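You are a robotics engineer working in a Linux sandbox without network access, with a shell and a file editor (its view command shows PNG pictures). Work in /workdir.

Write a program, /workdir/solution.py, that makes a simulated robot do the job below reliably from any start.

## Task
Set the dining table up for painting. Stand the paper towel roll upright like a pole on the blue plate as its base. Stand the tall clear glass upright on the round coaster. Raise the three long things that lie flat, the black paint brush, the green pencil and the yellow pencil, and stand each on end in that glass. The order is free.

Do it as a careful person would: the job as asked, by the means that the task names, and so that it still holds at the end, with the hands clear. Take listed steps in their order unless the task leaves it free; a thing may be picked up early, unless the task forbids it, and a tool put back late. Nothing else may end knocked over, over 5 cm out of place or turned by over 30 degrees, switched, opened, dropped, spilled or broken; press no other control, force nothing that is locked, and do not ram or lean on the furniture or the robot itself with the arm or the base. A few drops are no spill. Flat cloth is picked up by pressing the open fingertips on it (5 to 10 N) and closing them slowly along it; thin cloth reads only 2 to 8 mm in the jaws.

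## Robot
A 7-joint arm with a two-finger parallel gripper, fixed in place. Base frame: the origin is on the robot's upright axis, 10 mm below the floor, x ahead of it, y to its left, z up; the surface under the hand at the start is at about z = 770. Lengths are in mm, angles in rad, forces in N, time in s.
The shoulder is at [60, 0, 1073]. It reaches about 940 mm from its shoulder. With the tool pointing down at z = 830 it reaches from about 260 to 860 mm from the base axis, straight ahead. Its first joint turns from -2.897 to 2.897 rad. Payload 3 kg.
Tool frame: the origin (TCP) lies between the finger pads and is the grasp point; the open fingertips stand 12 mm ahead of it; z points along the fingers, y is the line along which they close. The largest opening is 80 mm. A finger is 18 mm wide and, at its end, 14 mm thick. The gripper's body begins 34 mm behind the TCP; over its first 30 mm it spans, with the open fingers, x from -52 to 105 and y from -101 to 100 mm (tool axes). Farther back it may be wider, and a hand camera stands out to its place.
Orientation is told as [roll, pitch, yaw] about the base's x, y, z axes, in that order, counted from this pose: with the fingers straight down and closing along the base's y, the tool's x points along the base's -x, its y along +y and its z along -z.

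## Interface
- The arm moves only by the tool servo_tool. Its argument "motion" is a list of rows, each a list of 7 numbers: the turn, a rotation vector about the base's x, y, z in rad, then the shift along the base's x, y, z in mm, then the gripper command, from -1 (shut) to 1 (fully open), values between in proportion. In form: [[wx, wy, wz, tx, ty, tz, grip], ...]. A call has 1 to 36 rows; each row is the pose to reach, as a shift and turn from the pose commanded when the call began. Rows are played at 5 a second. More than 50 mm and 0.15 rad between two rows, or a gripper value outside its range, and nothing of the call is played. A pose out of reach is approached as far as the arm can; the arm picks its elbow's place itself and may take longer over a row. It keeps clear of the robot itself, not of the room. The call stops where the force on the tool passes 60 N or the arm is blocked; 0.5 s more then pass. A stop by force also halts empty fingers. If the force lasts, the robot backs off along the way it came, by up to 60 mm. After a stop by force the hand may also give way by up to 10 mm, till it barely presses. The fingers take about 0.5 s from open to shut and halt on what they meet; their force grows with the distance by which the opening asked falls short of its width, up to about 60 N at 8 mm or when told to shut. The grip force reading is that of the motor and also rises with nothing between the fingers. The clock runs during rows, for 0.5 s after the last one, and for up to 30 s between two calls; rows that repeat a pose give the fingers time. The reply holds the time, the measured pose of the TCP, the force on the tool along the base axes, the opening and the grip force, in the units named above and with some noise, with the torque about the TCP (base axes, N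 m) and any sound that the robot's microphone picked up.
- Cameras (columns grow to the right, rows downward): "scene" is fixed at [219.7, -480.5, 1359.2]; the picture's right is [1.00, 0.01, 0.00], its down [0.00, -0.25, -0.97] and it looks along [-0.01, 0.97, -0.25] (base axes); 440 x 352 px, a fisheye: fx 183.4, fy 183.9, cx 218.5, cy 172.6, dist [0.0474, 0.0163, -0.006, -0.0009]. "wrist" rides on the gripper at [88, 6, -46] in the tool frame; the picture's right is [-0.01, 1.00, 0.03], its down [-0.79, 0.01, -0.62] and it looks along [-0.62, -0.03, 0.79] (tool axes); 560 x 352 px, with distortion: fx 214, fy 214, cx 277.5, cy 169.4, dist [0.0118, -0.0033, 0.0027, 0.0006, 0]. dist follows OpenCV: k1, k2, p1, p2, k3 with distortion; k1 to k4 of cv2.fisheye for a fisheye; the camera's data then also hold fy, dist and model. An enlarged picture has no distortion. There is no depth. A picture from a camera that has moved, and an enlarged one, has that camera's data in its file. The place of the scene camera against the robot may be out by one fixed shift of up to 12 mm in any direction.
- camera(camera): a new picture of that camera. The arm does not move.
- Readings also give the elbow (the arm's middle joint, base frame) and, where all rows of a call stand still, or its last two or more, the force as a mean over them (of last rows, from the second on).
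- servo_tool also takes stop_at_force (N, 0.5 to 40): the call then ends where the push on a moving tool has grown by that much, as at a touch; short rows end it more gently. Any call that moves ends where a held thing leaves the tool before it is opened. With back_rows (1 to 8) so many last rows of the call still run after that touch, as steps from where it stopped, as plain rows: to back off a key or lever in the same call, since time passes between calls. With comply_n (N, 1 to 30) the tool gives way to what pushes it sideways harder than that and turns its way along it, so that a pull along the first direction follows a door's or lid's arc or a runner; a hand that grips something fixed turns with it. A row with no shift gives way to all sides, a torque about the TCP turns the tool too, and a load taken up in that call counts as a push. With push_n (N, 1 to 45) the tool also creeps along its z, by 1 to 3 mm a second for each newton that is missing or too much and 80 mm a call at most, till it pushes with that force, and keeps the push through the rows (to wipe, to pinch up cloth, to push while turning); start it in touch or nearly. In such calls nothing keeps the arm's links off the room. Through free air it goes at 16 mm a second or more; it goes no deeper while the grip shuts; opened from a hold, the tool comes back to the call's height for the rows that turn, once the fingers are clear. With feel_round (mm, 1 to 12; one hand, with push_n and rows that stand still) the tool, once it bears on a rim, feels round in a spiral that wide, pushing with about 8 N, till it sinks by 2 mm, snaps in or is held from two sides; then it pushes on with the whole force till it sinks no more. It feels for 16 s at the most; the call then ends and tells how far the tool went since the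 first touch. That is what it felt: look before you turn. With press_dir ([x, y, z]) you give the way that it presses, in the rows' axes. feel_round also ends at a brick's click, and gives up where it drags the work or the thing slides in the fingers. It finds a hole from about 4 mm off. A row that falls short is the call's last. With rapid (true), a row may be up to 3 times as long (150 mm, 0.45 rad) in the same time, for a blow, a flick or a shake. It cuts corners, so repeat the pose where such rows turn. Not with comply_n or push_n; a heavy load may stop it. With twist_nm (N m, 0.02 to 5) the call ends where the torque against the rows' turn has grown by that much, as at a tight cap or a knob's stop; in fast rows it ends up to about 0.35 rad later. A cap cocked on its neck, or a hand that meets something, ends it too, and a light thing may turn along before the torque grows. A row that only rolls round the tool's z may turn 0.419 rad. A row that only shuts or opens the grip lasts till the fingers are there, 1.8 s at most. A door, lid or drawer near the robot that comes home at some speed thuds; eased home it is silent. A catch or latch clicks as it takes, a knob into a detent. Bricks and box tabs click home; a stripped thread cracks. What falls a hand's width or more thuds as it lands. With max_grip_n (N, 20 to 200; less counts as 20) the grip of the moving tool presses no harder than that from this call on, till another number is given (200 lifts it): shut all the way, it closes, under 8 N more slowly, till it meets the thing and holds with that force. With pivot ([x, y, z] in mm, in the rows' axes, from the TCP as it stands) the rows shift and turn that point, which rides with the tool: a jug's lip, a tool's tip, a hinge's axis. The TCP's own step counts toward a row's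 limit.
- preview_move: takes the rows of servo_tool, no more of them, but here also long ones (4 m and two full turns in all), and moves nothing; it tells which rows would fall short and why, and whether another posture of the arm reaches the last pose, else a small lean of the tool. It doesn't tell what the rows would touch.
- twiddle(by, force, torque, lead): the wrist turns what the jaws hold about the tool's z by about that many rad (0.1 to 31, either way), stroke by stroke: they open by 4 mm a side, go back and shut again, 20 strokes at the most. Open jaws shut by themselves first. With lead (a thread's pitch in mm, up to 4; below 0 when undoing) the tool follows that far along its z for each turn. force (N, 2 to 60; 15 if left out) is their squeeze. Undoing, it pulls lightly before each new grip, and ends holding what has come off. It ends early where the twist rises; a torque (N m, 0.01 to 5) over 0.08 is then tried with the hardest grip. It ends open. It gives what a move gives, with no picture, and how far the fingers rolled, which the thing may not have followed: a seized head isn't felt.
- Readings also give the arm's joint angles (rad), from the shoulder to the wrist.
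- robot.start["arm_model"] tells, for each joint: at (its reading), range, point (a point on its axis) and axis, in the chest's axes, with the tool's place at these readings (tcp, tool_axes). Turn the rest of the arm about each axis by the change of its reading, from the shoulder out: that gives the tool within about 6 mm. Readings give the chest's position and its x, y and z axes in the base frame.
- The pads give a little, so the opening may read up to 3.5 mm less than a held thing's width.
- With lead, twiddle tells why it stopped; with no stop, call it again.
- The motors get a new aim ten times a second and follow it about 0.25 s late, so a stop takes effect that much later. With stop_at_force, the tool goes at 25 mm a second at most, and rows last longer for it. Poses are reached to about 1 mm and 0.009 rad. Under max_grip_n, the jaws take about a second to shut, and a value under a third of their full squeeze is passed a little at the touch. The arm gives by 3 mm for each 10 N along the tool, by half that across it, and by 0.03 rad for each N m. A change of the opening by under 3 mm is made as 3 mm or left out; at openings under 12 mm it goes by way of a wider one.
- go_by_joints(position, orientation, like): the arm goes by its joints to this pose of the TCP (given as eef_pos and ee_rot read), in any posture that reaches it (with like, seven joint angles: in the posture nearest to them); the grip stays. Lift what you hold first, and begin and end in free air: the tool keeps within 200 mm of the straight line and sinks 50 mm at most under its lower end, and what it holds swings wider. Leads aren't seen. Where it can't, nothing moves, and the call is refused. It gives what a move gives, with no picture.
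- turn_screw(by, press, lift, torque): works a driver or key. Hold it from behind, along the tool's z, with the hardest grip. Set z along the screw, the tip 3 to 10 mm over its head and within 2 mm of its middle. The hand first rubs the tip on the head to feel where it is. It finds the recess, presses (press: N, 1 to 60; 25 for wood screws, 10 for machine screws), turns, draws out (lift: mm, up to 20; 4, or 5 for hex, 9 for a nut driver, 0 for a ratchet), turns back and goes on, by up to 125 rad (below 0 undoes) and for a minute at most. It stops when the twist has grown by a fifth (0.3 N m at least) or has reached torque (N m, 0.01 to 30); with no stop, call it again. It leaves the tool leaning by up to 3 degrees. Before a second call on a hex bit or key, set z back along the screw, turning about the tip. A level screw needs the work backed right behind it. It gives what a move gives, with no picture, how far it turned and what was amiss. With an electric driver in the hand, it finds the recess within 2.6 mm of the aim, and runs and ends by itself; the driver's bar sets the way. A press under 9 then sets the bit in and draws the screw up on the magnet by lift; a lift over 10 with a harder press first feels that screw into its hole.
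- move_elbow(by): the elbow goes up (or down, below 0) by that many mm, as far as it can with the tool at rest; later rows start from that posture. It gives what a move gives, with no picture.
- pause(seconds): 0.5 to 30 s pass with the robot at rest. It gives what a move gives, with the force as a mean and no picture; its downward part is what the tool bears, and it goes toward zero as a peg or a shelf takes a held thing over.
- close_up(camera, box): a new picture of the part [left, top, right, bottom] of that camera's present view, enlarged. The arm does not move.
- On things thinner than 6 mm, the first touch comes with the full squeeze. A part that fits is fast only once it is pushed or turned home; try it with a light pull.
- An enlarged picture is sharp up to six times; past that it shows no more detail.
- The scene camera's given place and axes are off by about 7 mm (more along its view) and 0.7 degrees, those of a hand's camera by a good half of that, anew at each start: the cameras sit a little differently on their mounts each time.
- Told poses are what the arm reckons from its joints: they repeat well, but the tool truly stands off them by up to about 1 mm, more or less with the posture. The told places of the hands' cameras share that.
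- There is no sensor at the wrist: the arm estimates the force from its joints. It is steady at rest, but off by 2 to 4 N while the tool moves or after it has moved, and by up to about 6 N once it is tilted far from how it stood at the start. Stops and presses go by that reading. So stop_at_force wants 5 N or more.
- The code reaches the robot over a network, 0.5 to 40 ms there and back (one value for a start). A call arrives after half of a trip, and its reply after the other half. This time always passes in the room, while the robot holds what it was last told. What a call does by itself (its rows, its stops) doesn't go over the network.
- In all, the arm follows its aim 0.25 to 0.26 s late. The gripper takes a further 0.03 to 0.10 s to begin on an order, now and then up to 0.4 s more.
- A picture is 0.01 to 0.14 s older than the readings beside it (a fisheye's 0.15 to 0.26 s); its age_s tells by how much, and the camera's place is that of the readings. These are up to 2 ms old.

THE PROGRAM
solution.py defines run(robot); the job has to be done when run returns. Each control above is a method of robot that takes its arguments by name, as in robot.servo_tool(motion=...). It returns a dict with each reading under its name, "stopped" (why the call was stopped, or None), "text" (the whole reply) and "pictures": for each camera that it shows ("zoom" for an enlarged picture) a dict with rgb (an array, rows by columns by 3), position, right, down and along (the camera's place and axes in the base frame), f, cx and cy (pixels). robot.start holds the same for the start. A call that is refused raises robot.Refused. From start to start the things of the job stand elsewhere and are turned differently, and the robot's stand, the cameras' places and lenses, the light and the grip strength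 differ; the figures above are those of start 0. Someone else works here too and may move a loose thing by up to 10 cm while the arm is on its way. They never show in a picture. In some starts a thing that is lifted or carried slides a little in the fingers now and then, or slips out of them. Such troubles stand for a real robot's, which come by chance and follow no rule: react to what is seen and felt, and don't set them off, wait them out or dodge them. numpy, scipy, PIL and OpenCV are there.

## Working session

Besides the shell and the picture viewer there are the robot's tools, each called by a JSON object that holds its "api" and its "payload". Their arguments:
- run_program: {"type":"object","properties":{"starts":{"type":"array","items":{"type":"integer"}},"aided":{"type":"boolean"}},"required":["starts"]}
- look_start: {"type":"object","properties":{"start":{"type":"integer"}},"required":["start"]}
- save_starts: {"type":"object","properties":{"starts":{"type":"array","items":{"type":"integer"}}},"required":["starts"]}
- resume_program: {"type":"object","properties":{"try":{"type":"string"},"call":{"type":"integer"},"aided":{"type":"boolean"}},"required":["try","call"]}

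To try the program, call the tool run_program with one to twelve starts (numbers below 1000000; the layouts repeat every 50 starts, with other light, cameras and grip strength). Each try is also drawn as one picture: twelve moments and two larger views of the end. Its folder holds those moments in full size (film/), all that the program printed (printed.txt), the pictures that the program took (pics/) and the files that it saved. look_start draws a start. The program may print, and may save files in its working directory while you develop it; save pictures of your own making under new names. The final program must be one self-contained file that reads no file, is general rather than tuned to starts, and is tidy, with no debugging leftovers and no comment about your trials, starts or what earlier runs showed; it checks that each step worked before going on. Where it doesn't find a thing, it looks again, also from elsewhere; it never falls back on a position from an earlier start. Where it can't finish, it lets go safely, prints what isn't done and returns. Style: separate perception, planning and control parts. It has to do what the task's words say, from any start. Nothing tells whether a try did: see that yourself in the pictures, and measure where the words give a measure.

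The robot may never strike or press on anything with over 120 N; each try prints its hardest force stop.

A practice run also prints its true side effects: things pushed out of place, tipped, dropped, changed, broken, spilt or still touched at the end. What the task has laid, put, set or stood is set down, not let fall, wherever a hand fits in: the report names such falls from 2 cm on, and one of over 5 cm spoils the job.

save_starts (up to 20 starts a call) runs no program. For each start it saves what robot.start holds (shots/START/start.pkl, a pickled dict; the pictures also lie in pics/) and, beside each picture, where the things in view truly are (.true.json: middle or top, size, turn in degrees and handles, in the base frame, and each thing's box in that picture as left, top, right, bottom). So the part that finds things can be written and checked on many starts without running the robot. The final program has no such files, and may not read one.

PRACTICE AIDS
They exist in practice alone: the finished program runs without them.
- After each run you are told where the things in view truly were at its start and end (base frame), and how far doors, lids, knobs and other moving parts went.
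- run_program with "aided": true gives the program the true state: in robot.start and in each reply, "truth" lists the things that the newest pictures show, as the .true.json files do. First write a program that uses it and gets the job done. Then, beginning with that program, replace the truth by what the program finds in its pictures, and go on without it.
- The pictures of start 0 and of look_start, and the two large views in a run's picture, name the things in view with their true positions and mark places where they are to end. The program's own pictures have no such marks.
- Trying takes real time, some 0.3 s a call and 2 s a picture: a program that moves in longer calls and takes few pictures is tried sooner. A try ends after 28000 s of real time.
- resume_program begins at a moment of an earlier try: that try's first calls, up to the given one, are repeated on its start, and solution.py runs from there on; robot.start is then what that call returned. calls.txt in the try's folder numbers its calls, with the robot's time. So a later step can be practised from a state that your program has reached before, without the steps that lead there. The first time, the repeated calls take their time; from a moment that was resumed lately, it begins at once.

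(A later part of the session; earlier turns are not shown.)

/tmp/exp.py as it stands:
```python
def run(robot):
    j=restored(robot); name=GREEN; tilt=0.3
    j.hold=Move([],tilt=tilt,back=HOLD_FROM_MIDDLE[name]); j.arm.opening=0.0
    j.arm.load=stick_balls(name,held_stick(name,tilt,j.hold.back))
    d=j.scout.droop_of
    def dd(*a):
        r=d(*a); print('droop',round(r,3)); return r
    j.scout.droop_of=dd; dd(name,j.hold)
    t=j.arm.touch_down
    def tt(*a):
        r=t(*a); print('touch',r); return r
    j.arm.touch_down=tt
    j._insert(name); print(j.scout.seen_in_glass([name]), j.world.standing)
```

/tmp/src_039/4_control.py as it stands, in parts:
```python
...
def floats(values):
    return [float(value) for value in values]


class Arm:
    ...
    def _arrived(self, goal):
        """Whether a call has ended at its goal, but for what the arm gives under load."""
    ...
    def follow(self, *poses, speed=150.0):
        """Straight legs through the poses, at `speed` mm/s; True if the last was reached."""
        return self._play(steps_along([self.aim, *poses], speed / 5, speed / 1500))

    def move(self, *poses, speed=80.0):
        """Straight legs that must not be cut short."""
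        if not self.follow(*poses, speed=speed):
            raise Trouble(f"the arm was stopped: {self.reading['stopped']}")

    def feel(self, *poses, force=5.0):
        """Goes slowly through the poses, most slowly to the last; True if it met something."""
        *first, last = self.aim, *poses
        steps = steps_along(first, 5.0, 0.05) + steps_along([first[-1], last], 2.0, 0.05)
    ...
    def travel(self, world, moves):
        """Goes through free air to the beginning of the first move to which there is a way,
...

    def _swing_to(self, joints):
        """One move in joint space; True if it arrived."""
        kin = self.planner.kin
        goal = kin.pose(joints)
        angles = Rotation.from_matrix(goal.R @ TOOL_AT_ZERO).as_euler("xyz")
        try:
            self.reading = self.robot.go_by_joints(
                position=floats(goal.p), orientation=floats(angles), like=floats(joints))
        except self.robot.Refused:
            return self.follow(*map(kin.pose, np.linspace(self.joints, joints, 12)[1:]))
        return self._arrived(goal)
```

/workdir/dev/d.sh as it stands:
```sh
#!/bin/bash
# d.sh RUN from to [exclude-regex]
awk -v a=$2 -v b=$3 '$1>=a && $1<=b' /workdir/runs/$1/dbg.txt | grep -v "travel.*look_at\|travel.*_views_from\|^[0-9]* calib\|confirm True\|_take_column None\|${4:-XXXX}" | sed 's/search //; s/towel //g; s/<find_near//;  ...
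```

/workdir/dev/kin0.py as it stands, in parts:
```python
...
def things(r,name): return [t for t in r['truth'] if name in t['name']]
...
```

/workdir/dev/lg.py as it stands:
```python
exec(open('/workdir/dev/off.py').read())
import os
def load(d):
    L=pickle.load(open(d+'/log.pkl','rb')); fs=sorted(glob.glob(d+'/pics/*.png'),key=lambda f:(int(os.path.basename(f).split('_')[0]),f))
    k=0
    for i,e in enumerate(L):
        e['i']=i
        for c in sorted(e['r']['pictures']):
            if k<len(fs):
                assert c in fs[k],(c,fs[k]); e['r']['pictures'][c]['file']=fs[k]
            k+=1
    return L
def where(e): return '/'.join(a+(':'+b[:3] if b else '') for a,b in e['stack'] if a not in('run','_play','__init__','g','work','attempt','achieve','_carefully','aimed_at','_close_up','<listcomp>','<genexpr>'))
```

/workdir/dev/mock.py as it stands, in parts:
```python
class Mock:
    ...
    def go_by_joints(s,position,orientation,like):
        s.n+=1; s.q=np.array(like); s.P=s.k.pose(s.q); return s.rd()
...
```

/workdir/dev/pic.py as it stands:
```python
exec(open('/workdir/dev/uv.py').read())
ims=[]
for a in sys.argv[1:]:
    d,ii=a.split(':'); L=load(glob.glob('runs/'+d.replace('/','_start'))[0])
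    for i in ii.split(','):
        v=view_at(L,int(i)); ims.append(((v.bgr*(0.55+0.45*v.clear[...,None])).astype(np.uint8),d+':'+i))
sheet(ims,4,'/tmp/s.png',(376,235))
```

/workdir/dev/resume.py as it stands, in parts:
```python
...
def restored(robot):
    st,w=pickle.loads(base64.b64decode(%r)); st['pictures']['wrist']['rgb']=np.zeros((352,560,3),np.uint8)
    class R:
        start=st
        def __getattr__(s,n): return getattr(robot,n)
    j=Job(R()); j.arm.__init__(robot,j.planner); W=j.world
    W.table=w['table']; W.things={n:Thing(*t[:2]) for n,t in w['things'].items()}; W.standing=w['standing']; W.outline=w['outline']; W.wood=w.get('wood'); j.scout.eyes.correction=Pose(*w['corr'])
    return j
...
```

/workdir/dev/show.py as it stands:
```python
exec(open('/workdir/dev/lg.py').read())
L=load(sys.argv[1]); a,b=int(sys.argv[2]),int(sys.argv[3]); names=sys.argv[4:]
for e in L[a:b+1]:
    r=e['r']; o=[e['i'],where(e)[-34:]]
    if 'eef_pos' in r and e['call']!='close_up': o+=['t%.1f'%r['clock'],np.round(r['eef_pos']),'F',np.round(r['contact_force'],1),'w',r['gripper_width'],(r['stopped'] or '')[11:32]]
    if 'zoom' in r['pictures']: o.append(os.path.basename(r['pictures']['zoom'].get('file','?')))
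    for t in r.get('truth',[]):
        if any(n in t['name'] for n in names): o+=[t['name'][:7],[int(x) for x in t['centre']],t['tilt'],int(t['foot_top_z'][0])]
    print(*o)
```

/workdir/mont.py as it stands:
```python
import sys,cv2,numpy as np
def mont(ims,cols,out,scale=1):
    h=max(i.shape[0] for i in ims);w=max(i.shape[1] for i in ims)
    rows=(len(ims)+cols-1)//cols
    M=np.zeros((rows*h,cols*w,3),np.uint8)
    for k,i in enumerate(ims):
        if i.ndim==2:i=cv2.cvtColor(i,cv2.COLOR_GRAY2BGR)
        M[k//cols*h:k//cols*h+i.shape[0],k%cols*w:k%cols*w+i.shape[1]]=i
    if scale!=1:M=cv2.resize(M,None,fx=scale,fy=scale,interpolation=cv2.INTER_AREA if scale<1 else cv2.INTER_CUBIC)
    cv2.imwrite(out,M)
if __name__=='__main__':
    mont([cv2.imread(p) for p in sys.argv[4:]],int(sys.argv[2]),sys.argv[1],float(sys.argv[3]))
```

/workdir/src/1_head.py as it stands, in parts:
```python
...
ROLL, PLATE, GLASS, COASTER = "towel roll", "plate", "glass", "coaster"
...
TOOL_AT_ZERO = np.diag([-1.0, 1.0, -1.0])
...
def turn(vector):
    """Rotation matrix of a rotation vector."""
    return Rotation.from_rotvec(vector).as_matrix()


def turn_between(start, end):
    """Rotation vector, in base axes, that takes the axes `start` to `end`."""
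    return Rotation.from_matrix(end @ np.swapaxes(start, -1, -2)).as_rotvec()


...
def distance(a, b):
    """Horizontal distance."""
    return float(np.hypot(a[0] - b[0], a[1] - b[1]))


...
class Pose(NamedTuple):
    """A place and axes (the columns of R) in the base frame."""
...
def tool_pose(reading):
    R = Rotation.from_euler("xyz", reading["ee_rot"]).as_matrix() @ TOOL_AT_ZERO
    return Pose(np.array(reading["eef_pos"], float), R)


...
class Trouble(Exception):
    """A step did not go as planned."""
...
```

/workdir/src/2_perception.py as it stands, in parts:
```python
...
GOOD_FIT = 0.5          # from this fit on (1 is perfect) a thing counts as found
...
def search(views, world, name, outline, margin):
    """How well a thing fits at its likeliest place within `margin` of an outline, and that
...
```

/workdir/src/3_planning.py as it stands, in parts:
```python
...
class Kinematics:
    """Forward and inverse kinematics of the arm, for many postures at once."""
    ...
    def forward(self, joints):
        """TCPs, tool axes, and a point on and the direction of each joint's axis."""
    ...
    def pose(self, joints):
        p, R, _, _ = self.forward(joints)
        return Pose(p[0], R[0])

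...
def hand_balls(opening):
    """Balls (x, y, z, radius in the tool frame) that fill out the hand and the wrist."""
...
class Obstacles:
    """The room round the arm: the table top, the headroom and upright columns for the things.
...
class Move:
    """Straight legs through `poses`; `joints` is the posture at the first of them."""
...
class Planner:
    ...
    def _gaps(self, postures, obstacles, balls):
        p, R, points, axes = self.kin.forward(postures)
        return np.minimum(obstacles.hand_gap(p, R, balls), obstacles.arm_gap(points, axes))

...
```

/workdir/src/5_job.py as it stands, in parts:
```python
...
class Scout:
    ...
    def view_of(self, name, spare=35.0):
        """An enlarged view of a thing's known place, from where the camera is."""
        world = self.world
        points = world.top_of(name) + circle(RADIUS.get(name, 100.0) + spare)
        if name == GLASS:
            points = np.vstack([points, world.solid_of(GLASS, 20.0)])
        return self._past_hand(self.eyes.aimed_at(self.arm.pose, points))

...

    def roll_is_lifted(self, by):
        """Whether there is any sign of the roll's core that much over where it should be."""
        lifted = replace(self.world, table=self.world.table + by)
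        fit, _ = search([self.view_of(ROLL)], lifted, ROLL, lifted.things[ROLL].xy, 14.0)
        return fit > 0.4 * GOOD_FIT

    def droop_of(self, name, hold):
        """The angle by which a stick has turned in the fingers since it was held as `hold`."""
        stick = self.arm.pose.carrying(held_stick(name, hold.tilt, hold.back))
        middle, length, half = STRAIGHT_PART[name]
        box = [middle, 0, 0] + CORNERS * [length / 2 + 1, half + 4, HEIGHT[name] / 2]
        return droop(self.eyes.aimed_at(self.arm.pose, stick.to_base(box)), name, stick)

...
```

```bash
cd /workdir && export OMP_NUM_THREADS=1 OPENBLAS_NUM_THREADS=1 && cat > /tmp/a.py <<'EOF'
exec(open('/workdir/dev/uv.py').read())
L=load('runs/044_start529')
for i in range(205,215):
    e=L[i]; print(i,e['call'],np.round(e['r']['joint angles'],2),np.round(e['r']['eef_pos']),np.round(e['kw'].get('like',[]),2), np.round(e['kw']['motion'][-1],2) if 'motion' in e['kw'] else '',len(e['kw'].get('motion',[])))
n=0;m=0
for d in sorted(glob.glob('runs/044*')+glob.glob('runs/03[789]*')):
    L=pickle.load(open(d+'/log.pkl','rb'))
    for i,e in enumerate(L):
        w=where(e)
        if '_swing_to' in w:
            n+=1
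            if 'follow' in w: m+=1; print(d,i,w[-70:],np.round(L[i-1]['r'].get('joint angles',[]),1),np.round(e['r']['joint angles'],1))
print(n,m)
EOF
python /tmp/a.py
```

```text
205 servo_tool [-0.64  0.3  -0.8   2.55 -1.87 -0.28 -1.41] [ 207. -377.  839.] [] [ 0.    0.    0.   -0.36  0.72 59.05 -1.  ] 4
206 go_by_joints [ 0.09  0.29 -1.49  2.38 -2.44 -0.48 -0.72] [ 204. -390.  937.] [ 0.08  0.28 -1.48  2.37 -2.47 -0.48 -0.7 ]  0
207 go_by_joints [-0.18  0.47 -1.42  1.59 -2.55 -0.48 -0.45] [ 232. -626. 1208.] [-0.18  0.46 -1.4   1.58 -2.59 -0.48 -0.42]  0
208 servo_tool [-0.11  1.18 -1.71  1.17 -2.07 -0.57  0.54] [ 496. -624. 1192.] [] [-2.2000e-01 -6.2000e-01 -1.8000e-01  2.6477e+02  2.1000e+00 -1.6930e+01
 -1.0000e+00] 14
209 servo_tool [-0.37  1.42 -1.83  0.79 -2.   -0.56  1.24] [ 526. -684. 1129.] [] [ 8.6000e-01  1.1000e-01 -3.6000e-01  7.1760e+01  2.5255e+02 -1.3161e+02
 -1.0000e+00] 25
210 pause [-0.39  1.43 -1.86  0.75 -2.   -0.58  1.28] [ 526. -684. 1130.] []  0
211 servo_tool [-0.42  1.32 -1.64  0.63 -2.35 -0.56  1.43] [ 525. -683. 1149.] [] [ 0.  0.  0.  0.  0. 60. -1.] 2
212 servo_tool [-0.16  0.85 -1.01  1.05 -1.06  0.3   0.51] [ 708. -579. 1300.] [] [ 4.0000e-02 -1.1700e+00  3.0000e-02  1.8379e+02  1.0416e+02  1.5107e+02
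 -1.0000e+00] 22
213 go_by_joints [-0.06  0.22  0.02  1.43 -0.19  1.32 -0.32] [ 720.  -61. 1230.] [-0.08  0.22  0.05  1.43 -0.2   1.32 -0.32]  0
214 go_by_joints [-0.49  0.67 -0.01  1.66  0.01  1.11 -0.  ] [ 603. -295.  838.] [-0.5   0.67 -0.    1.67  0.    1.11 -0.  ]  0
runs/037_start476 198 /_insert:bru/locate:gla/_found:gla/look_at:gla/travel/_swing_to/follow [ 0.   0.1 -0.2  2.8 -1.2 -0.1 -2.2] [ 0.3 -0.4 -0.2  2.7 -0.1  0.5 -3. ]
runs/037_start477 30 survey/_overviews/_views_from/travel/_swing_to/follow [ 0.4 -0.5 -0.1  2.2  0.   1.6 -0.1] [ 2.8 -0.5 -0.7  2.  -0.2  1.7  0.3]
runs/037_start479 506 recover:yel/_lay_aside:yel/_lay_stick:yel/travel/_swing_to/follow [-1.   0.  -0.   1.9  1.   1.6 -2.1] [-0.6  0.1  0.2  2.   2.   0.2  0.6]
runs/037_start479 507 recover:yel/_lay_aside:yel/_lay_stick:yel/travel/_swing_to/follow [-0.6  0.1  0.2  2.   2.   0.2  0.6] [-0.5  0.1  0.3  1.9  2.3 -0.1  1. ]
runs/037_start483 171 recover:yel/_lay_aside:yel/_lay_stick:yel/travel/_swing_to/follow [-0.9 -0.  -0.1  2.   0.7  0.5 -0.9] [-0.5  0.4 -0.2  1.7 -0.6 -0.3 -2.5]
runs/037_start483 219 /_insert:bru/locate:gla/_found:gla/look_at:gla/travel/_swing_to/follow [-1.1  0.1 -0.2  2.7 -1.2 -0.1 -2.2] [-0.7 -0.9 -0.3  2.7 -0.6  0.5 -2.6]
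runs/037_start484 32 survey/_overviews/_views_from/travel/_swing_to/follow [ 0.4 -0.3  0.1  2.   0.   1.7 -0. ] [ 2.7 -0.4 -0.5  2.  -0.1  1.7  0.2]
runs/037_start484 33 survey/_cross_views/_views_from/travel/_swing_to/follow [ 2.7 -0.4 -0.5  2.  -0.1  1.7  0.2] [ 2.6 -0.2 -0.5  2.  -0.2  1.7  0.2]
runs/037_start484 466 yel/_search_table:yel/_cross_views/_views_from/travel/_swing_to/follow [ 1.3 -0.5 -0.1  2.4 -0.1  0.8 -3.1] [ 2.8 -0.6 -0.6  2.4 -0.5  0.9 -2.8]
runs/037_start484 507 yel/_search_table:yel/_cross_views/_views_from/travel/_swing_to/follow [ 1.3 -0.5 -0.1  2.4 -0.1  0.8 -3.1] [ 2.7 -0.6 -0.6  2.4 -0.5  0.9 -2.8]
runs/037_start486 232 /_insert:bru/locate:gla/_found:gla/look_at:gla/travel/_swing_to/follow [ 0.6  0.1 -0.4  2.1 -2.8 -0.5 -0.1] [ 0.3  0.4 -0.1  1.7 -0.5  0.9 -1.6]
runs/037_start487 177 /_insert:bru/locate:gla/_found:gla/look_at:gla/travel/_swing_to/follow [ 0.8  0.1 -0.8  1.6  2.7 -0.5  1.1] [ 0.8  0.3 -0.7  1.5  1.2  0.4 -0.3]
runs/037_start487 178 /_insert:bru/locate:gla/_found:gla/look_at:gla/travel/_swing_to/follow [ 0.8  0.3 -0.7  1.5  1.2  0.4 -0.3] [ 0.9  0.6 -0.7  1.5 -0.1  1.1 -1.7]
runs/038_start479 206 ate:gla/_found:gla/_found_near:gla/look_at:gla/travel/_swing_to/follow [-0.6  0.3 -0.7  2.5 -1.9 -0.3 -1.4] [-0.5  0.2 -0.7  2.  -0.4  1.4 -0.6]
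runs/038_start484 31 survey/_look_round/_overviews/_views_from/travel/_swing_to/follow [ 0.7 -0.4  0.1  2.   0.   1.7 -0. ] [ 2.5 -0.4 -0.4  2.  -0.1  1.7  0.1]
runs/038_start484 32 survey/_cross_views/_views_from/travel/_swing_to/follow [ 2.5 -0.4 -0.4  2.  -0.1  1.7  0.1] [ 2.5 -0.2 -0.4  2.  -0.2  1.7  0.2]
runs/038_start490 32 survey/_look_round/_overviews/_views_from/travel/_swing_to/follow [ 0.5 -0.4  0.1  2.   0.   1.7 -0. ] [ 2.4 -0.4 -0.3  2.  -0.1  1.7  0.1]
runs/038_start490 37 survey/_cross_views/_views_from/travel/_swing_to/follow [] [ 2.5 -0.2 -0.4  2.  -0.2  1.7  0.2]
runs/038_start492 184 ate:gla/_found:gla/_found_near:gla/look_at:gla/travel/_swing_to/follow [-1.2  0.1  0.1  2.7 -2.1 -0.1 -1.2] [-1.  -0.4 -0.4  2.7 -0.2  0.9 -3. ]
runs/038_start497 63 make_room:bru/shift_stick:bru/_lay_stick:bru/travel/_swing_to/follow [-0.1  0.2  0.   2.3 -0.3  0.8 -0.6] [-0.5  0.2 -0.1  2.6 -1.2 -0.1 -2.1]
runs/038_start497 181 ate:gla/_found:gla/_found_near:gla/look_at:gla/travel/_swing_to/follow [ 1.   0.3 -1.5  2.4 -2.4 -0.5 -0.8] [ 0.9  0.5 -1.2  1.9 -1.1  0.3 -1.2]
runs/039_start499 176 recover:yel/_lay_aside:yel/_lay_stick:yel/travel/_swing_to/follow [-0.3  0.  -0.   2.1 -0.6  1.  -1.8] [-0.4  0.  -0.2  2.3 -1.9 -0.3 -1.4]
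runs/039_start499 269 move_stick:bru/_insert:bru/travel/_swing_to/follow [ 0.3  0.2  0.   1.9 -0.3  1.4 -0.7] [-0.2  1.   0.6  0.7  1.   3.  -1.5]
runs/039_start501 175 ate:gla/_found:gla/_found_near:gla/look_at:gla/travel/_swing_to/follow [ 0.  -0.  -0.3  2.3  2.4 -0.2  1.6] [ 0.   0.1 -0.2  1.9  1.2  0.6  0.2]
runs/039_start505 136 move_stick:gre/_insert:gre/travel/_swing_to/follow [] [-0.2  0.4  0.4  1.8  1.4  1.6 -2.2]
runs/039_start507 232 ate:gla/_found:gla/_found_near:gla/look_at:gla/travel/_swing_to/follow [-0.8  0.1  0.2  2.7 -2.2 -0.1 -1.2] [-0.8 -0.1  0.3  2.5 -2.6 -0.1 -1.7]
runs/039_start507 233 ate:gla/_found:gla/_found_near:gla/look_at:gla/travel/_swing_to/follow [-0.8 -0.1  0.3  2.5 -2.6 -0.1 -1.7] [-0.6  0.   0.5  2.2 -1.6  0.5 -1.3]
runs/039_start507 304 ate:gla/_found:gla/_found_near:gla/look_at:gla/travel/_swing_to/follow [-1.1  0.1  0.6  2.3 -2.4 -0.5 -2. ] [-0.4  0.2  0.3  2.  -1.5  0.5 -1.4]
runs/039_start509 173 ate:gla/_found:gla/_found_near:gla/look_at:gla/travel/_swing_to/follow [ 0.2  0.4 -0.7  2.4 -2.  -0.3 -1.3] [ 0.4  0.4 -0.4  2.  -1.   0.5 -1. ]
runs/044_start521 179 ate:gla/_found:gla/_found_near:gla/look_at:gla/travel/_swing_to/follow [ 0.5  0.  -0.4  2.3  2.6 -0.3  1.7] [ 0.4  0.  -0.4  2.1  1.2  0.5  0.6]
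runs/044_start526 2 survey/_look_round/_overviews/_views_from/travel/_swing_to/follow [ 1.2 -0.8 -0.   2.6  0.4  1.6  0.7] [ 2.4 -0.4 -0.4  2.  -0.1  1.7  0.2]
runs/044_start527 33 survey/_look_round/_overviews/_views_from/travel/_swing_to/follow [ 0.6 -0.5 -0.1  2.2  0.   1.6 -0.1] [ 2.7 -0.4 -0.5  2.  -0.2  1.7  0.2]
runs/044_start527 38 survey/_cross_views/_views_from/travel/_swing_to/follow [] [ 2.7 -0.2 -0.6  2.  -0.3  1.7  0.3]
runs/044_start529 208 ate:gla/_found:gla/_found_near:gla/look_at:gla/travel/_swing_to/follow [-0.2  0.5 -1.4  1.6 -2.5 -0.5 -0.4] [-0.1  1.2 -1.7  1.2 -2.1 -0.6  0.5]
runs/044_start529 209 ate:gla/_found:gla/_found_near:gla/look_at:gla/travel/_swing_to/follow [-0.1  1.2 -1.7  1.2 -2.1 -0.6  0.5] [-0.4  1.4 -1.8  0.8 -2.  -0.6  1.2]
runs/044_start529 212 recover:bru/_lay_aside:bru/_lay_stick:bru/travel/_swing_to/follow [-0.4  1.3 -1.6  0.6 -2.3 -0.6  1.4] [-0.2  0.8 -1.   1.  -1.1  0.3  0.5]
3763 36
```

```bash
cd /workdir && export OMP_NUM_THREADS=1 OPENBLAS_NUM_THREADS=1 && cat dev/resume.py | cut -c1-400; cat > /tmp/a.py <<'EOF'
exec(open('/workdir/dev/uv.py').read())
cases=[]
for d in sorted(glob.glob('runs/044*')+glob.glob('runs/03[789]*')):
    L=pickle.load(open(d+'/log.pkl','rb')); kin=Kinematics(L[0]['r']); i=0
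    while i<len(L):
        w=where(L[i])
        if '_swing_to/follow' in w:
            prev=next(x['r'] for x in L[i-1::-1] if 'joint angles' in x['r']); q0=np.array(prev['joint angles']); aim=tool_pose(prev); poses=[]; i0=i
            while True:
                rows=np.array(L[i]['kw']['motion']); poses+=[Pose(aim.p+r[3:6],turn(r[:3])@aim.R) for r in rows]; aim=poses[-1]
                if len(rows)==36 and '_swing_to/follow' in where(L[i+1]): i+=1
                else: break
            P=np.array([p.p for p in poses])
            def res(q):
                p,R,_,_=kin.forward(np.linspace(q0,q,200))
                return np.r_[10*(p[-1]-P[-1]),3000*turn_between(R[-1],poses[-1].R),np.linalg.norm(P[:,None]-p,axis=-1).min(1)]
            s=optimize.least_squares(res,np.array(L[i]['r']['joint angles']))
            p=kin.forward(np.linspace(q0,s.x,30))[0]
            print(d[5:],i0,np.round(q0,2),np.round(s.x,2),'dev %.2f'%np.abs(s.x-L[i]['r']['joint angles']).max(),'res %.1f'%np.abs(s.fun).max(),'minz %.0f'%p[:,2].min())
            cases.append((d[5:],np.round(q0,3).tolist(),np.round(s.x,3).tolist()))
        i+=1
pickle.dump(cases,open('/tmp/cases.pkl','wb'))
EOF
python /tmp/a.py
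```

```text
# resume.py RUN CALL experiment.py : builds solution.py with a Job restored from a log
exec(open('/workdir/dev/lg.py').read())
import base64
L=pickle.load(open('runs/%s/log.pkl'%sys.argv[1],'rb')); i=int(sys.argv[2])
blob=base64.b64encode(pickle.dumps((L[0]['r'],L[i+1]['world']))).decode()
s=''.join(open(f).read() for f in sorted(glob.glob('src/*.py')))+'''
import pickle,base64
def restored(robot):
    st,w=pickle.loads(base64.b64decode(%r)); st['pictures']['wrist']['rgb']=np.zeros((352,560,3),np.uint8)
    class R:
        start=st
        def __getattr__(s,n): return getattr(robot,n)
    j=Job(R()); j.arm.__init__(robot,j.planner); W=j.world
    W.table=w['table']; W.things={n:Thing(*t[:2]) for n,t in w['things'].items()}; W.standing=w['standing']; W.outline=w['outline']; W.wood=w.get('wood'); j.scout.eyes.correction=Pose(*w['corr'])
    return j
'''%blob+open(sys.argv[3]).read()
open('solution.py','w').write(s)
037_start476 198 [ 0.03  0.13 -0.17  2.75 -1.18 -0.09 -2.17] [-0.07 -0.38  0.18  2.7   0.13  0.52 -3.22] dev 0.36 res 0.5 minz 842
037_start477 30 [ 0.36 -0.46 -0.09  2.22  0.04  1.55 -0.1 ] [ 2.39 -0.39 -0.33  2.05 -0.1   1.66  0.11] dev 0.45 res 1.8 minz 1179
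037_start479 506 [-1.03  0.   -0.04  1.9   0.96  1.6  -2.05] [-0.14  0.12 -0.09  1.99  2.13 -0.07  1.18] dev 0.35 res 1.1 minz 1100
037_start483 171 [-0.86 -0.02 -0.1   2.02  0.74  0.53 -0.94] [-0.56  0.44 -0.11  1.75 -0.31 -0.26 -2.82] dev 0.31 res 1.0 minz 1172
037_start483 219 [-1.1   0.15 -0.24  2.75 -1.2  -0.11 -2.16] [-1.03 -0.85  0.03  2.72 -0.05  0.45 -2.99] dev 0.54 res 1.3 minz 839
037_start484 32 [ 0.41 -0.29  0.08  2.02  0.02  1.66 -0.02] [ 2.37 -0.37 -0.12  2.04 -0.04  1.66  0.04] dev 0.34 res 1.9 minz 1194
037_start484 33 [ 2.66 -0.41 -0.46  2.04 -0.15  1.68  0.16] [ 2.1  -0.2  -0.01  2.   -0.15  1.68  0.16] dev 0.53 res 0.2 minz 1170
037_start484 466 [ 1.26 -0.48 -0.06  2.39 -0.06  0.83 -3.08] [ 2.2  -0.48 -0.1   2.39 -0.08  0.83 -3.07] dev 0.55 res 1.2 minz 1182
037_start484 507 [ 1.27 -0.48 -0.07  2.39 -0.05  0.83 -3.09] [ 2.27 -0.48 -0.16  2.39 -0.11  0.83 -3.05] dev 0.48 res 1.2 minz 1183
037_start486 232 [ 0.58  0.06 -0.42  2.12 -2.79 -0.47 -0.13] [ 0.23  0.44 -0.    1.7  -0.54  0.94 -1.56] dev 0.09 res 2.0 minz 1003
037_start487 177 [ 0.82  0.14 -0.85  1.6   2.72 -0.48  1.07] [ 0.65  0.31 -0.46  1.55  1.14  0.35 -0.22] dev 0.19 res 1.1 minz 1246
037_start487 178 [ 0.8   0.34 -0.65  1.54  1.23  0.39 -0.25] [ 0.43  0.48 -0.01  1.49 -0.48  1.17 -1.48] dev 0.66 res 1.3 minz 1053
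038_start479 206 [-0.6   0.28 -0.74  2.54 -1.92 -0.26 -1.37] [-0.97  0.13 -0.24  2.03 -0.48  1.46 -0.51] dev 0.44 res 1.6 minz 839
038_start484 31 [ 0.67 -0.37  0.09  2.03  0.03  1.68 -0.03] [ 2.33 -0.36 -0.04  2.03 -0.01  1.68  0.02] dev 0.32 res 1.8 minz 1222
038_start484 32 [ 2.52 -0.4  -0.36  2.03 -0.12  1.68  0.13] [ 2.15 -0.2  -0.07  2.   -0.13  1.69  0.14] dev 0.32 res 0.2 minz 1169
038_start490 32 [ 0.48 -0.37  0.06  2.04  0.01  1.67 -0.02] [ 2.16 -0.36 -0.08  2.03 -0.03  1.67  0.03] dev 0.27 res 1.8 minz 1222
038_start490 37 [ 2.43 -0.38 -0.3   2.03 -0.1   1.68  0.1 ] [ 2.1  -0.2  -0.03  2.   -0.11  1.68  0.11] dev 0.37 res 1.0 minz 1169
038_start492 184 [-1.2   0.1   0.07  2.71 -2.13 -0.06 -1.21] [-0.87 -0.45 -0.58  2.69 -0.28  0.93 -2.97] dev 0.15 res 1.8 minz 835
038_start497 63 [-0.12  0.22  0.03  2.34 -0.29  0.82 -0.56] [ 0.18  0.38 -0.71  2.45 -1.89 -0.31 -1.35] dev 0.78 res 0.9 minz 830
038_start497 181 [ 0.96  0.29 -1.48  2.4  -2.4  -0.48 -0.79] [ 0.58  0.31 -0.74  1.87 -1.43  0.53 -1.07] dev 0.48 res 1.0 minz 929
039_start499 176 [-0.29  0.04 -0.04  2.07 -0.6   0.96 -1.81] [ 0.47  0.02 -1.01  2.3  -1.94 -0.3  -1.32] dev 0.85 res 0.8 minz 1033
039_start499 269 [ 0.26  0.18  0.01  1.86 -0.31  1.44 -0.68] [-0.06  0.94  0.39  0.65  1.19  3.03 -1.59] dev 0.24 res 1.5 minz 1050
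039_start501 175 [ 0.01 -0.   -0.25  2.29  2.38 -0.24  1.62] [-0.2   0.13  0.02  1.94  1.12  0.53  0.23] dev 0.25 res 1.7 minz 1010
039_start505 136 [0.24 0.38 0.   1.67 0.31 1.44 0.67] [-0.    0.36  0.09  1.82  1.43  1.7  -2.19] dev 0.27 res 0.6 minz 1020
039_start507 232 [-0.76  0.13  0.2   2.68 -2.24 -0.07 -1.16] [-0.93 -0.1   0.38  2.5  -2.7  -0.1  -1.58] dev 0.15 res 0.6 minz 832
039_start507 233 [-0.83 -0.11  0.26  2.53 -2.57 -0.08 -1.73] [-0.1   0.04  0.01  2.25 -1.57  0.54 -1.29] dev 0.46 res 0.8 minz 952
039_start507 304 [-1.08  0.06  0.57  2.31 -2.42 -0.48 -2.  ] [-0.42  0.21  0.41  1.98 -1.54  0.54 -1.45] dev 0.07 res 0.8 minz 978
039_start509 173 [ 0.23  0.37 -0.68  2.4  -2.01 -0.34 -1.35] [ 0.29  0.34 -0.33  2.02 -1.05  0.48 -1.01] dev 0.10 res 0.7 minz 837
044_start521 179 [ 0.46  0.02 -0.39  2.29  2.55 -0.27  1.74] [ 0.19  0.03 -0.14  2.14  1.23  0.48  0.64] dev 0.26 res 0.8 minz 985
044_start526 2 [ 1.15 -0.78 -0.03  2.63  0.42  1.56  0.67] [ 1.79 -0.36  0.08  2.04  0.02  1.67 -0.03] dev 0.65 res 0.6 minz 1125
044_start527 33 [ 0.55 -0.46 -0.06  2.22  0.05  1.56 -0.12] [ 2.47 -0.38 -0.3   2.04 -0.09  1.67  0.1 ] dev 0.24 res 1.6 minz 1182
044_start527 38 [ 2.71 -0.43 -0.49  2.05 -0.16  1.68  0.18] [ 2.13 -0.2  -0.02  2.   -0.17  1.68  0.18] dev 0.59 res 0.2 minz 1171
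044_start529 208 [-0.18  0.47 -1.42  1.59 -2.55 -0.48 -0.45] [-0.09  1.22 -1.78  1.24 -1.91 -0.59  0.43] dev 0.16 res 28.4 minz 1189
044_start529 209 [-0.11  1.18 -1.71  1.17 -2.07 -0.57  0.54] [-0.34  1.13 -0.71  0.45 -2.95 -1.58  1.44] dev 1.11 res 98.0 minz 1023
044_start529 212 [-0.42  1.32 -1.64  0.63 -2.35 -0.56  1.43] [-0.25  0.77 -0.8   1.03 -1.27  0.38  0.56] dev 0.21 res 1.0 minz 1149
```

```bash
cd /workdir && export OMP_NUM_THREADS=1 OPENBLAS_NUM_THREADS=1 && python dev/show.py runs/044_start518 52 60 | cut -c1-100; python - <<'EOF'
import pickle
c=pickle.load(open('/tmp/cases.pkl','rb'))
c=[x for x in c if not(x[0]=='044_start529' and x[2][5]<-0.5)]
open('/tmp/exp.py','w').write('CASES=%r\n'%c+'''
def run(robot):
    j=restored(robot); a=j.arm; W=j.world; P=j.planner; kin=P.kin
    def hop(q):
        goal=kin.pose(q); ang=Rotation.from_matrix(goal.R @ TOOL_AT_ZERO).as_euler("xyz")
        try: a.reading=robot.go_by_joints(position=floats(goal.p),orientation=floats(ang),like=floats(q))
        except robot.Refused as e: return str(e)[:110]
        a._arrived(goal); return None
    def split(q,depth):
        r=hop(q)
        if r is None: return 'ok'
        if depth==3: return 'X'+str(a.follow(*map(kin.pose,np.linspace(a.joints,q,4)[1:])))
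        if depth==0: print('   ',r)
        return '(%s %s)'%(split((a.joints+q)/2,depth+1),split(q,depth+1))
    for n,q0,q1 in CASES:
        q0,q1=np.array(q0),np.array(q1); balls=hand_balls(80.)
        for d in (0,.2,-.2,.4,-.4,.6,-.6,.9,-.9):
            s=np.eye(7)[0]*d
            if P._gaps(np.linspace(q0+s,q1+s,40),Obstacles(W),balls).min()>20: break
        else: print(n,'skip'); continue
        try: a.travel(W,[Move([],joints=q0+s)])
        except Trouble as t: print(n,t); continue
        d0=np.abs(a.joints-q0-s).max()
        print(n,d,'%.2f'%d0,split(q1+s,0),'%.2f'%np.abs(a.joints-q1-s).max())
''')
EOF
python dev/resume.py 044_start518 58 /tmp/exp.py
```

```text
52 y:bru/_felt_table/travel/_swing_to t55.9 [ 593.  243. 1089.] F [ 0.4  1.1 -0.4] w 80.0 
53 y:bru/_felt_table/travel/_swing_to t58.8 [ 436. -388.  934.] F [-0.8 -0.2 -1. ] w 80.0 
54 y:bru/_felt_table/travel/_swing_to t59.8 [ 436. -388.  835.] F [-1.   0.7  1.6] w 80.0 
55 ey:bru/_felt_table/touch_down/feel t63.9 [ 436. -387.  777.] F [-0.5  0.7  2.1] w 80.0 row 18: th
56 survey:bru/_felt_table/move/follow t65.2 [ 436. -387.  835.] F [ 0.4  0.1 -0.3] w 80.0 
57 r:pla/look_at:pla/travel/_swing_to t71.3 [ 698. -180. 1030.] F [-0.3  0.8 -1.7] w 80.0 
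58 d_near:pla/look_at:pla/view_of:pla 068_zoom.png
59 r:tow/look_at:tow/travel/_swing_to t72.3 [ 698. -180. 1070.] F [-0.3  1.2 -1.1] w 80.0 
60 r:tow/look_at:tow/travel/_swing_to t74.7 [ 798.   55. 1168.] F [-2.4  2.3  0.4] w 80.0 
```

{"api": "resume_program", "payload": {"try": "044_start518", "call": 58}}

```text
start 518: the program ran to its end; ended at 234 s after 81 calls; force stops 0; side effects: none; picture: runs/045_start518/film.png
truly, at the start (base frame, mm): paper towel roll middle [850.0, 24.0, 903.0], turned 17.0 degrees; waffle plate middle [665.0, -232.0, 776.0], turned -26.0 degrees; water glass middle [733.0, 239.0, 834.0], turned 117.0 degrees; coaster middle [637.0, 43.0, 767.0], turned -87.0 degrees; paint brush middle [485.0, 30.0, 772.0], turned -90.0 degrees; pencil middle [690.0, 418.0, 768.0], turned -75.0 degrees; pencil middle [461.0, 363.0, 768.0], turned -79.0 degrees
truly, at the end (base frame, mm): paper towel roll middle [847.0, 75.0, 903.0], turned 15.0 degrees; waffle plate middle [665.0, -232.0, 776.0], turned -26.0 degrees; water glass middle [733.0, 239.0, 834.0], turned 117.0 degrees; coaster middle [637.0, 43.0, 767.0], turned -87.0 degrees; paint brush middle [485.0, 30.0, 772.0], turned -90.0 degrees
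037_start476 0 0.04 ok 0.05
037_start477 skip
037_start479 0 0.13 ok 0.03
037_start483 0 0.37 ok 0.18
037_start483 0 0.02 ok 0.08
037_start484 skip
037_start484 skip
    it found no way there; nothing moved
037_start484 0 0.01 (ok (ok (XTrue XFalse))) 0.57
    it found no way there; nothing moved
037_start484 0 0.01 (ok (ok (ok XFalse))) 0.49
037_start486 0 0.15 ok 0.01
037_start487 0 0.09 ok 0.03
037_start487 0 0.09 ok 0.01
038_start479 0 0.02 ok 0.06
038_start484 skip
038_start484 skip
038_start490 skip
038_start490 skip
038_start492 0 0.08 ok 0.03
038_start497 0 0.03 ok 0.02
038_start497 0 0.02 ok 0.01
039_start499 0 0.01 ok 0.15
    it found no way there; nothing moved
039_start499 0 0.01 (ok (ok (ok XTrue))) 0.23
039_start501 0 0.10 ok 0.02
039_start505 0 0.04 ok 0.03
039_start507 0 0.02 ok 0.05
039_start507 0 0.03 ok 0.02
039_start507 0 0.10 ok 0.01
039_start509 0.2 0.02 ok 0.01
044_start521 0 0.05 ok 0.18
044_start526 skip
044_start527 skip
044_start527 skip
044_start529 0 0.06 ok 0.02
```

```bash
cd /workdir && cat dev/ed.py && python - <<'EOF'
import re
p='src/4_control.py'; s=open(p).read()
old=s[s.index('    def _swing_to(self, joints):'):]
new='''    def _swing_to(self, joints, may_halve=True):
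        """One move in joint space; True if it arrived.  One that is refused is made in two
        halves, or else by rows."""
        kin = self.planner.kin
        goal = kin.pose(joints)
        angles = Rotation.from_matrix(goal.R @ TOOL_AT_ZERO).as_euler("xyz")
        try:
            self.reading = self.robot.go_by_joints(
                position=floats(goal.p), orientation=floats(angles), like=floats(joints))
        except self.robot.Refused:
            postures = np.linspace(self.joints, joints, 9)
            if may_halve:
                return self._swing_to(postures[4], False) and self._swing_to(joints, False)
            return self.follow(*map(kin.pose, postures[1:]))
        return self._arrived(goal)


'''
s=s.replace(old,new)
s=s.replace('''        if not self.follow(*poses, speed=speed):
            raise Trouble(f"the arm was stopped: {self.reading['stopped']}")
''','''        if not self.follow(*poses, speed=speed):
            raise self._stop()

    def _stop(self):
        return Trouble(f"the arm was stopped: {self.reading['stopped'] or 'it fell short'}")
''').replace('''                    raise Trouble(f"the arm was stopped: {self.reading['stopped']}")
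''','''                    raise self._stop()
''')
open(p,'w').write(s)
p='src/5_job.py'; s=open(p).read()
a=s.index('    def roll_is_lifted'); b=s.index('    def droop_of')
s=s[:a]+'''    def roll_is_lifted(self, by):
        """Whether the roll's core is not just where it should be, and there is any sign of it
        that much higher."""
        world, views = self.world, [self.view_of(ROLL)]
        place = world.things[ROLL].xy
        fit, thing = search(views, world, ROLL, place, 14.0)
        if fit > 1.3 * GOOD_FIT and distance(thing.xy, place) < 7.0:
            return False
        fit, _ = search(views, replace(world, table=world.table + by), ROLL, place, 14.0)
        return fit > 0.4 * GOOD_FIT

'''+s[b:]
open(p,'w').write(s)
EOF
dev/build.sh; dev/d.sh 044_start523 60 130; dev/d.sh 044_start524 120 135
```

```text
def load_src(n):
    global p,s
    import glob; p=glob.glob('/workdir/src/%d_*'%n)[0]; s=open(p).read()
def save(): open(p,'w').write(s)
def rep(a,b):
    global s
    assert s.count(a)==1,(s.count(a),a); s=s.replace(a,b); save()
def between(a,b,new):
    global s
    assert s.count(a)==1,(s.count(a),a); i=s.index(a); j=s.index(b,i) if b else len(s); s=s[:i]+new+s[j:]; save()
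2186 solution.py
61 grip <_take_column 57.70;63 carried <_carry_column None;64 plate 0.00 (823.4 -385.6);67 touch <move_column 8.16;67 PRINT roll: it does not bear where it should;70 carried <_carry_column None;72 touch <recover -22.84;76 roll<roll_is_lifted 0.00 (455.8 -534.8);81 plate 0.89 (782.2 -402.7);84 roll 0.88 (569.4 -444.6);86 travel <_approach Move(c1.6 h255 t0.30);87 roll 0.88 (569.1 -445.2);89 grip <_take_column 60.60;91 carried <_carry_column None;92 plate 0.00 (855.2 -419.7);95 touch <move_column 8.46;95 PRINT roll: it does not bear where it should;98 carried <_carry_column None;100 touch <recover -23.64;104 roll<roll_is_lifted 0.00 (456.3 -534.7);109 plate 0.92 (782.4 -402.7);112 roll 0.88 (564.0 -442.6);114 travel <_approach Move(c1.6 h255 t0.30);115 roll 0.90 (564.1 -442.6);117 grip <_take_column 58.00;119 carried <_carry_column None;120 plate 0.00 (849.4 -418.7);123 touch <move_column 8.56;127 roll<roll_is_lifted 0.00 (673.3 -512.7);
120 grip <_take_stick 6.00;124 glass 0.88 (693.4 113.8);126 travel <_insert Move(c0.9 h285 t0.30);127 droop green<droop_of 0.08;127 PRINT green: it has turned in the fingers by 4 degrees<_has_turned green: it has turned in the fingers by 4 degrees;128 travel <_insert Move(c0.7 h285 t0.38);129 droop green<droop_of -0.08;129 PRINT green: it has turned in the fingers by -4 degrees<_has_turned green: it has turned in the fingers by -4 degrees;130 travel <_insert Move(c0.7 h285 t0.30);131 droop green<droop_of 0.04;133 touch <_insert 0.52;
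```

```bash
cd /workdir && export OMP_NUM_THREADS=1 OPENBLAS_NUM_THREADS=1 && python dev/show.py runs/044_start523 59 76 | cut -c1-110;  python dev/show.py runs/044_start523 116 128 | cut -c1-110; python dev/pic.py 044/523:59,64,76,115,120,127
```

```text
59 proach:tow/confirm:tow/view_of:tow 067_zoom.png
60 w/_take_column:tow/touch_down/feel t73.4 [ 810. -152. 1034.] F [-0.8 -0.1  0.1] w 76.0 
61 e_column:tow/_take_column:tow/grip t74.7 [ 810. -152. 1035.] F [ 2.4 -0.2  0.6] w 57.7 
62 :tow/_carry_column:tow/move/follow t75.8 [ 809. -153. 1049.] F [-0.8  0.  -7.8] w 57.1 
63 column:tow/_carry_column:tow/carry t88.9 [ 741. -427. 1078.] F [ 0.2  0.5 -7.7] w 57.1 
64 n:tow/confirm_base:tow/view_of:pla 074_zoom.png
65 move_column:tow/touch_down/feel t91.5 [ 741. -426. 1057.] F [ 0.1 -0.6 -5.1] w 56.8 row 10: the force on 
66 move_column:tow/touch_down/follow t92.2 [ 741. -427. 1059.] F [-1.  -0.9 -8. ] w 56.8 
67 move_column:tow/touch_down/feel t93.5 [ 740. -427. 1057.] F [-0.6 -0.2 -6.2] w 56.8 row 4: the force on t
68 recover:tow/holds_something t95.0 [ 740. -427. 1057.] F [-0.6 -0.2 -5.9] w 56.8 
69 :tow/_carry_column:tow/move/follow t96.4 [ 740. -427. 1092.] F [-0.9 -1.4 -8. ] w 56.8 
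70 _aside:tow/_carry_column:tow/carry t106.2 [ 523. -450. 1065.] F [ 0.6 -0.2 -6.7] w 56.8 
71 recover:tow/holds_something t107.7 [ 523. -449. 1065.] F [ 0.3  0.3 -7.4] w 56.8 
72 recover:tow/touch_down/feel t111.3 [ 522. -450. 1042.] F [ 0.  -0.7 -4.8] w 56.8 row 15: the force on 
73 recover:tow/_release:tow/open_to t112.4 [ 523. -451. 1044.] F [-0.5 -3.8  2.4] w 64.1 
74 recover:tow/_release:tow/open_to t113.5 [ 524. -450. 1043.] F [ 0.  -3.7  3.3] w 71.0 
75 ow/_release:tow/_leave_core/follow t115.4 [ 523. -449. 1071.] F [-1.5 -1.   0.3] w 71.0 
76 ve_core/roll_is_lifted/view_of:tow 089_zoom.png
116 w/_take_column:tow/touch_down/feel t185.5 [ 518. -430. 1034.] F [0.2 0.2 1. ] w 75.7 
117 e_column:tow/_take_column:tow/grip t186.8 [ 518. -430. 1035.] F [ 1.1 -1.8  0.3] w 58.0 
118 :tow/_carry_column:tow/move/follow t187.9 [ 518. -430. 1050.] F [-0.3 -0.6 -8.2] w 57.4 
119 column:tow/_carry_column:tow/carry t198.4 [ 734. -403. 1078.] F [ 0.5 -1.1 -7. ] w 57.4 
120 n:tow/confirm_base:tow/view_of:pla 140_zoom.png
121 move_column:tow/touch_down/feel t200.9 [ 734. -402. 1058.] F [ 0.1  0.3 -4.8] w 57.4 row 10: the force on 
122 move_column:tow/touch_down/follow t201.6 [ 734. -403. 1059.] F [-0.9 -0.5 -7.8] w 57.4 
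123 move_column:tow/touch_down/feel t203.0 [ 734. -403. 1057.] F [ 0.4  0.6 -5.8] w 57.4 row 4: the force on t
124 ve_column:tow/_release:tow/open_to t204.6 [ 735. -402. 1058.] F [1.  1.4 0.2] w 63.5 
125 ve_column:tow/_release:tow/open_to t205.7 [ 734. -403. 1057.] F [ 1.2  0.7 -1.1] w 71.9 
126 ow/_release:tow/_leave_core/follow t207.6 [ 735. -403. 1087.] F [-0.6  0.1  0. ] w 71.6 
127 ve_core/roll_is_lifted/view_of:tow 147_zoom.png
128 move_column:tow/_withdraw/follow t209.1 [ 734. -403. 1146.] F [ 0.2 -0.2 -0.5] w 71.6 
```

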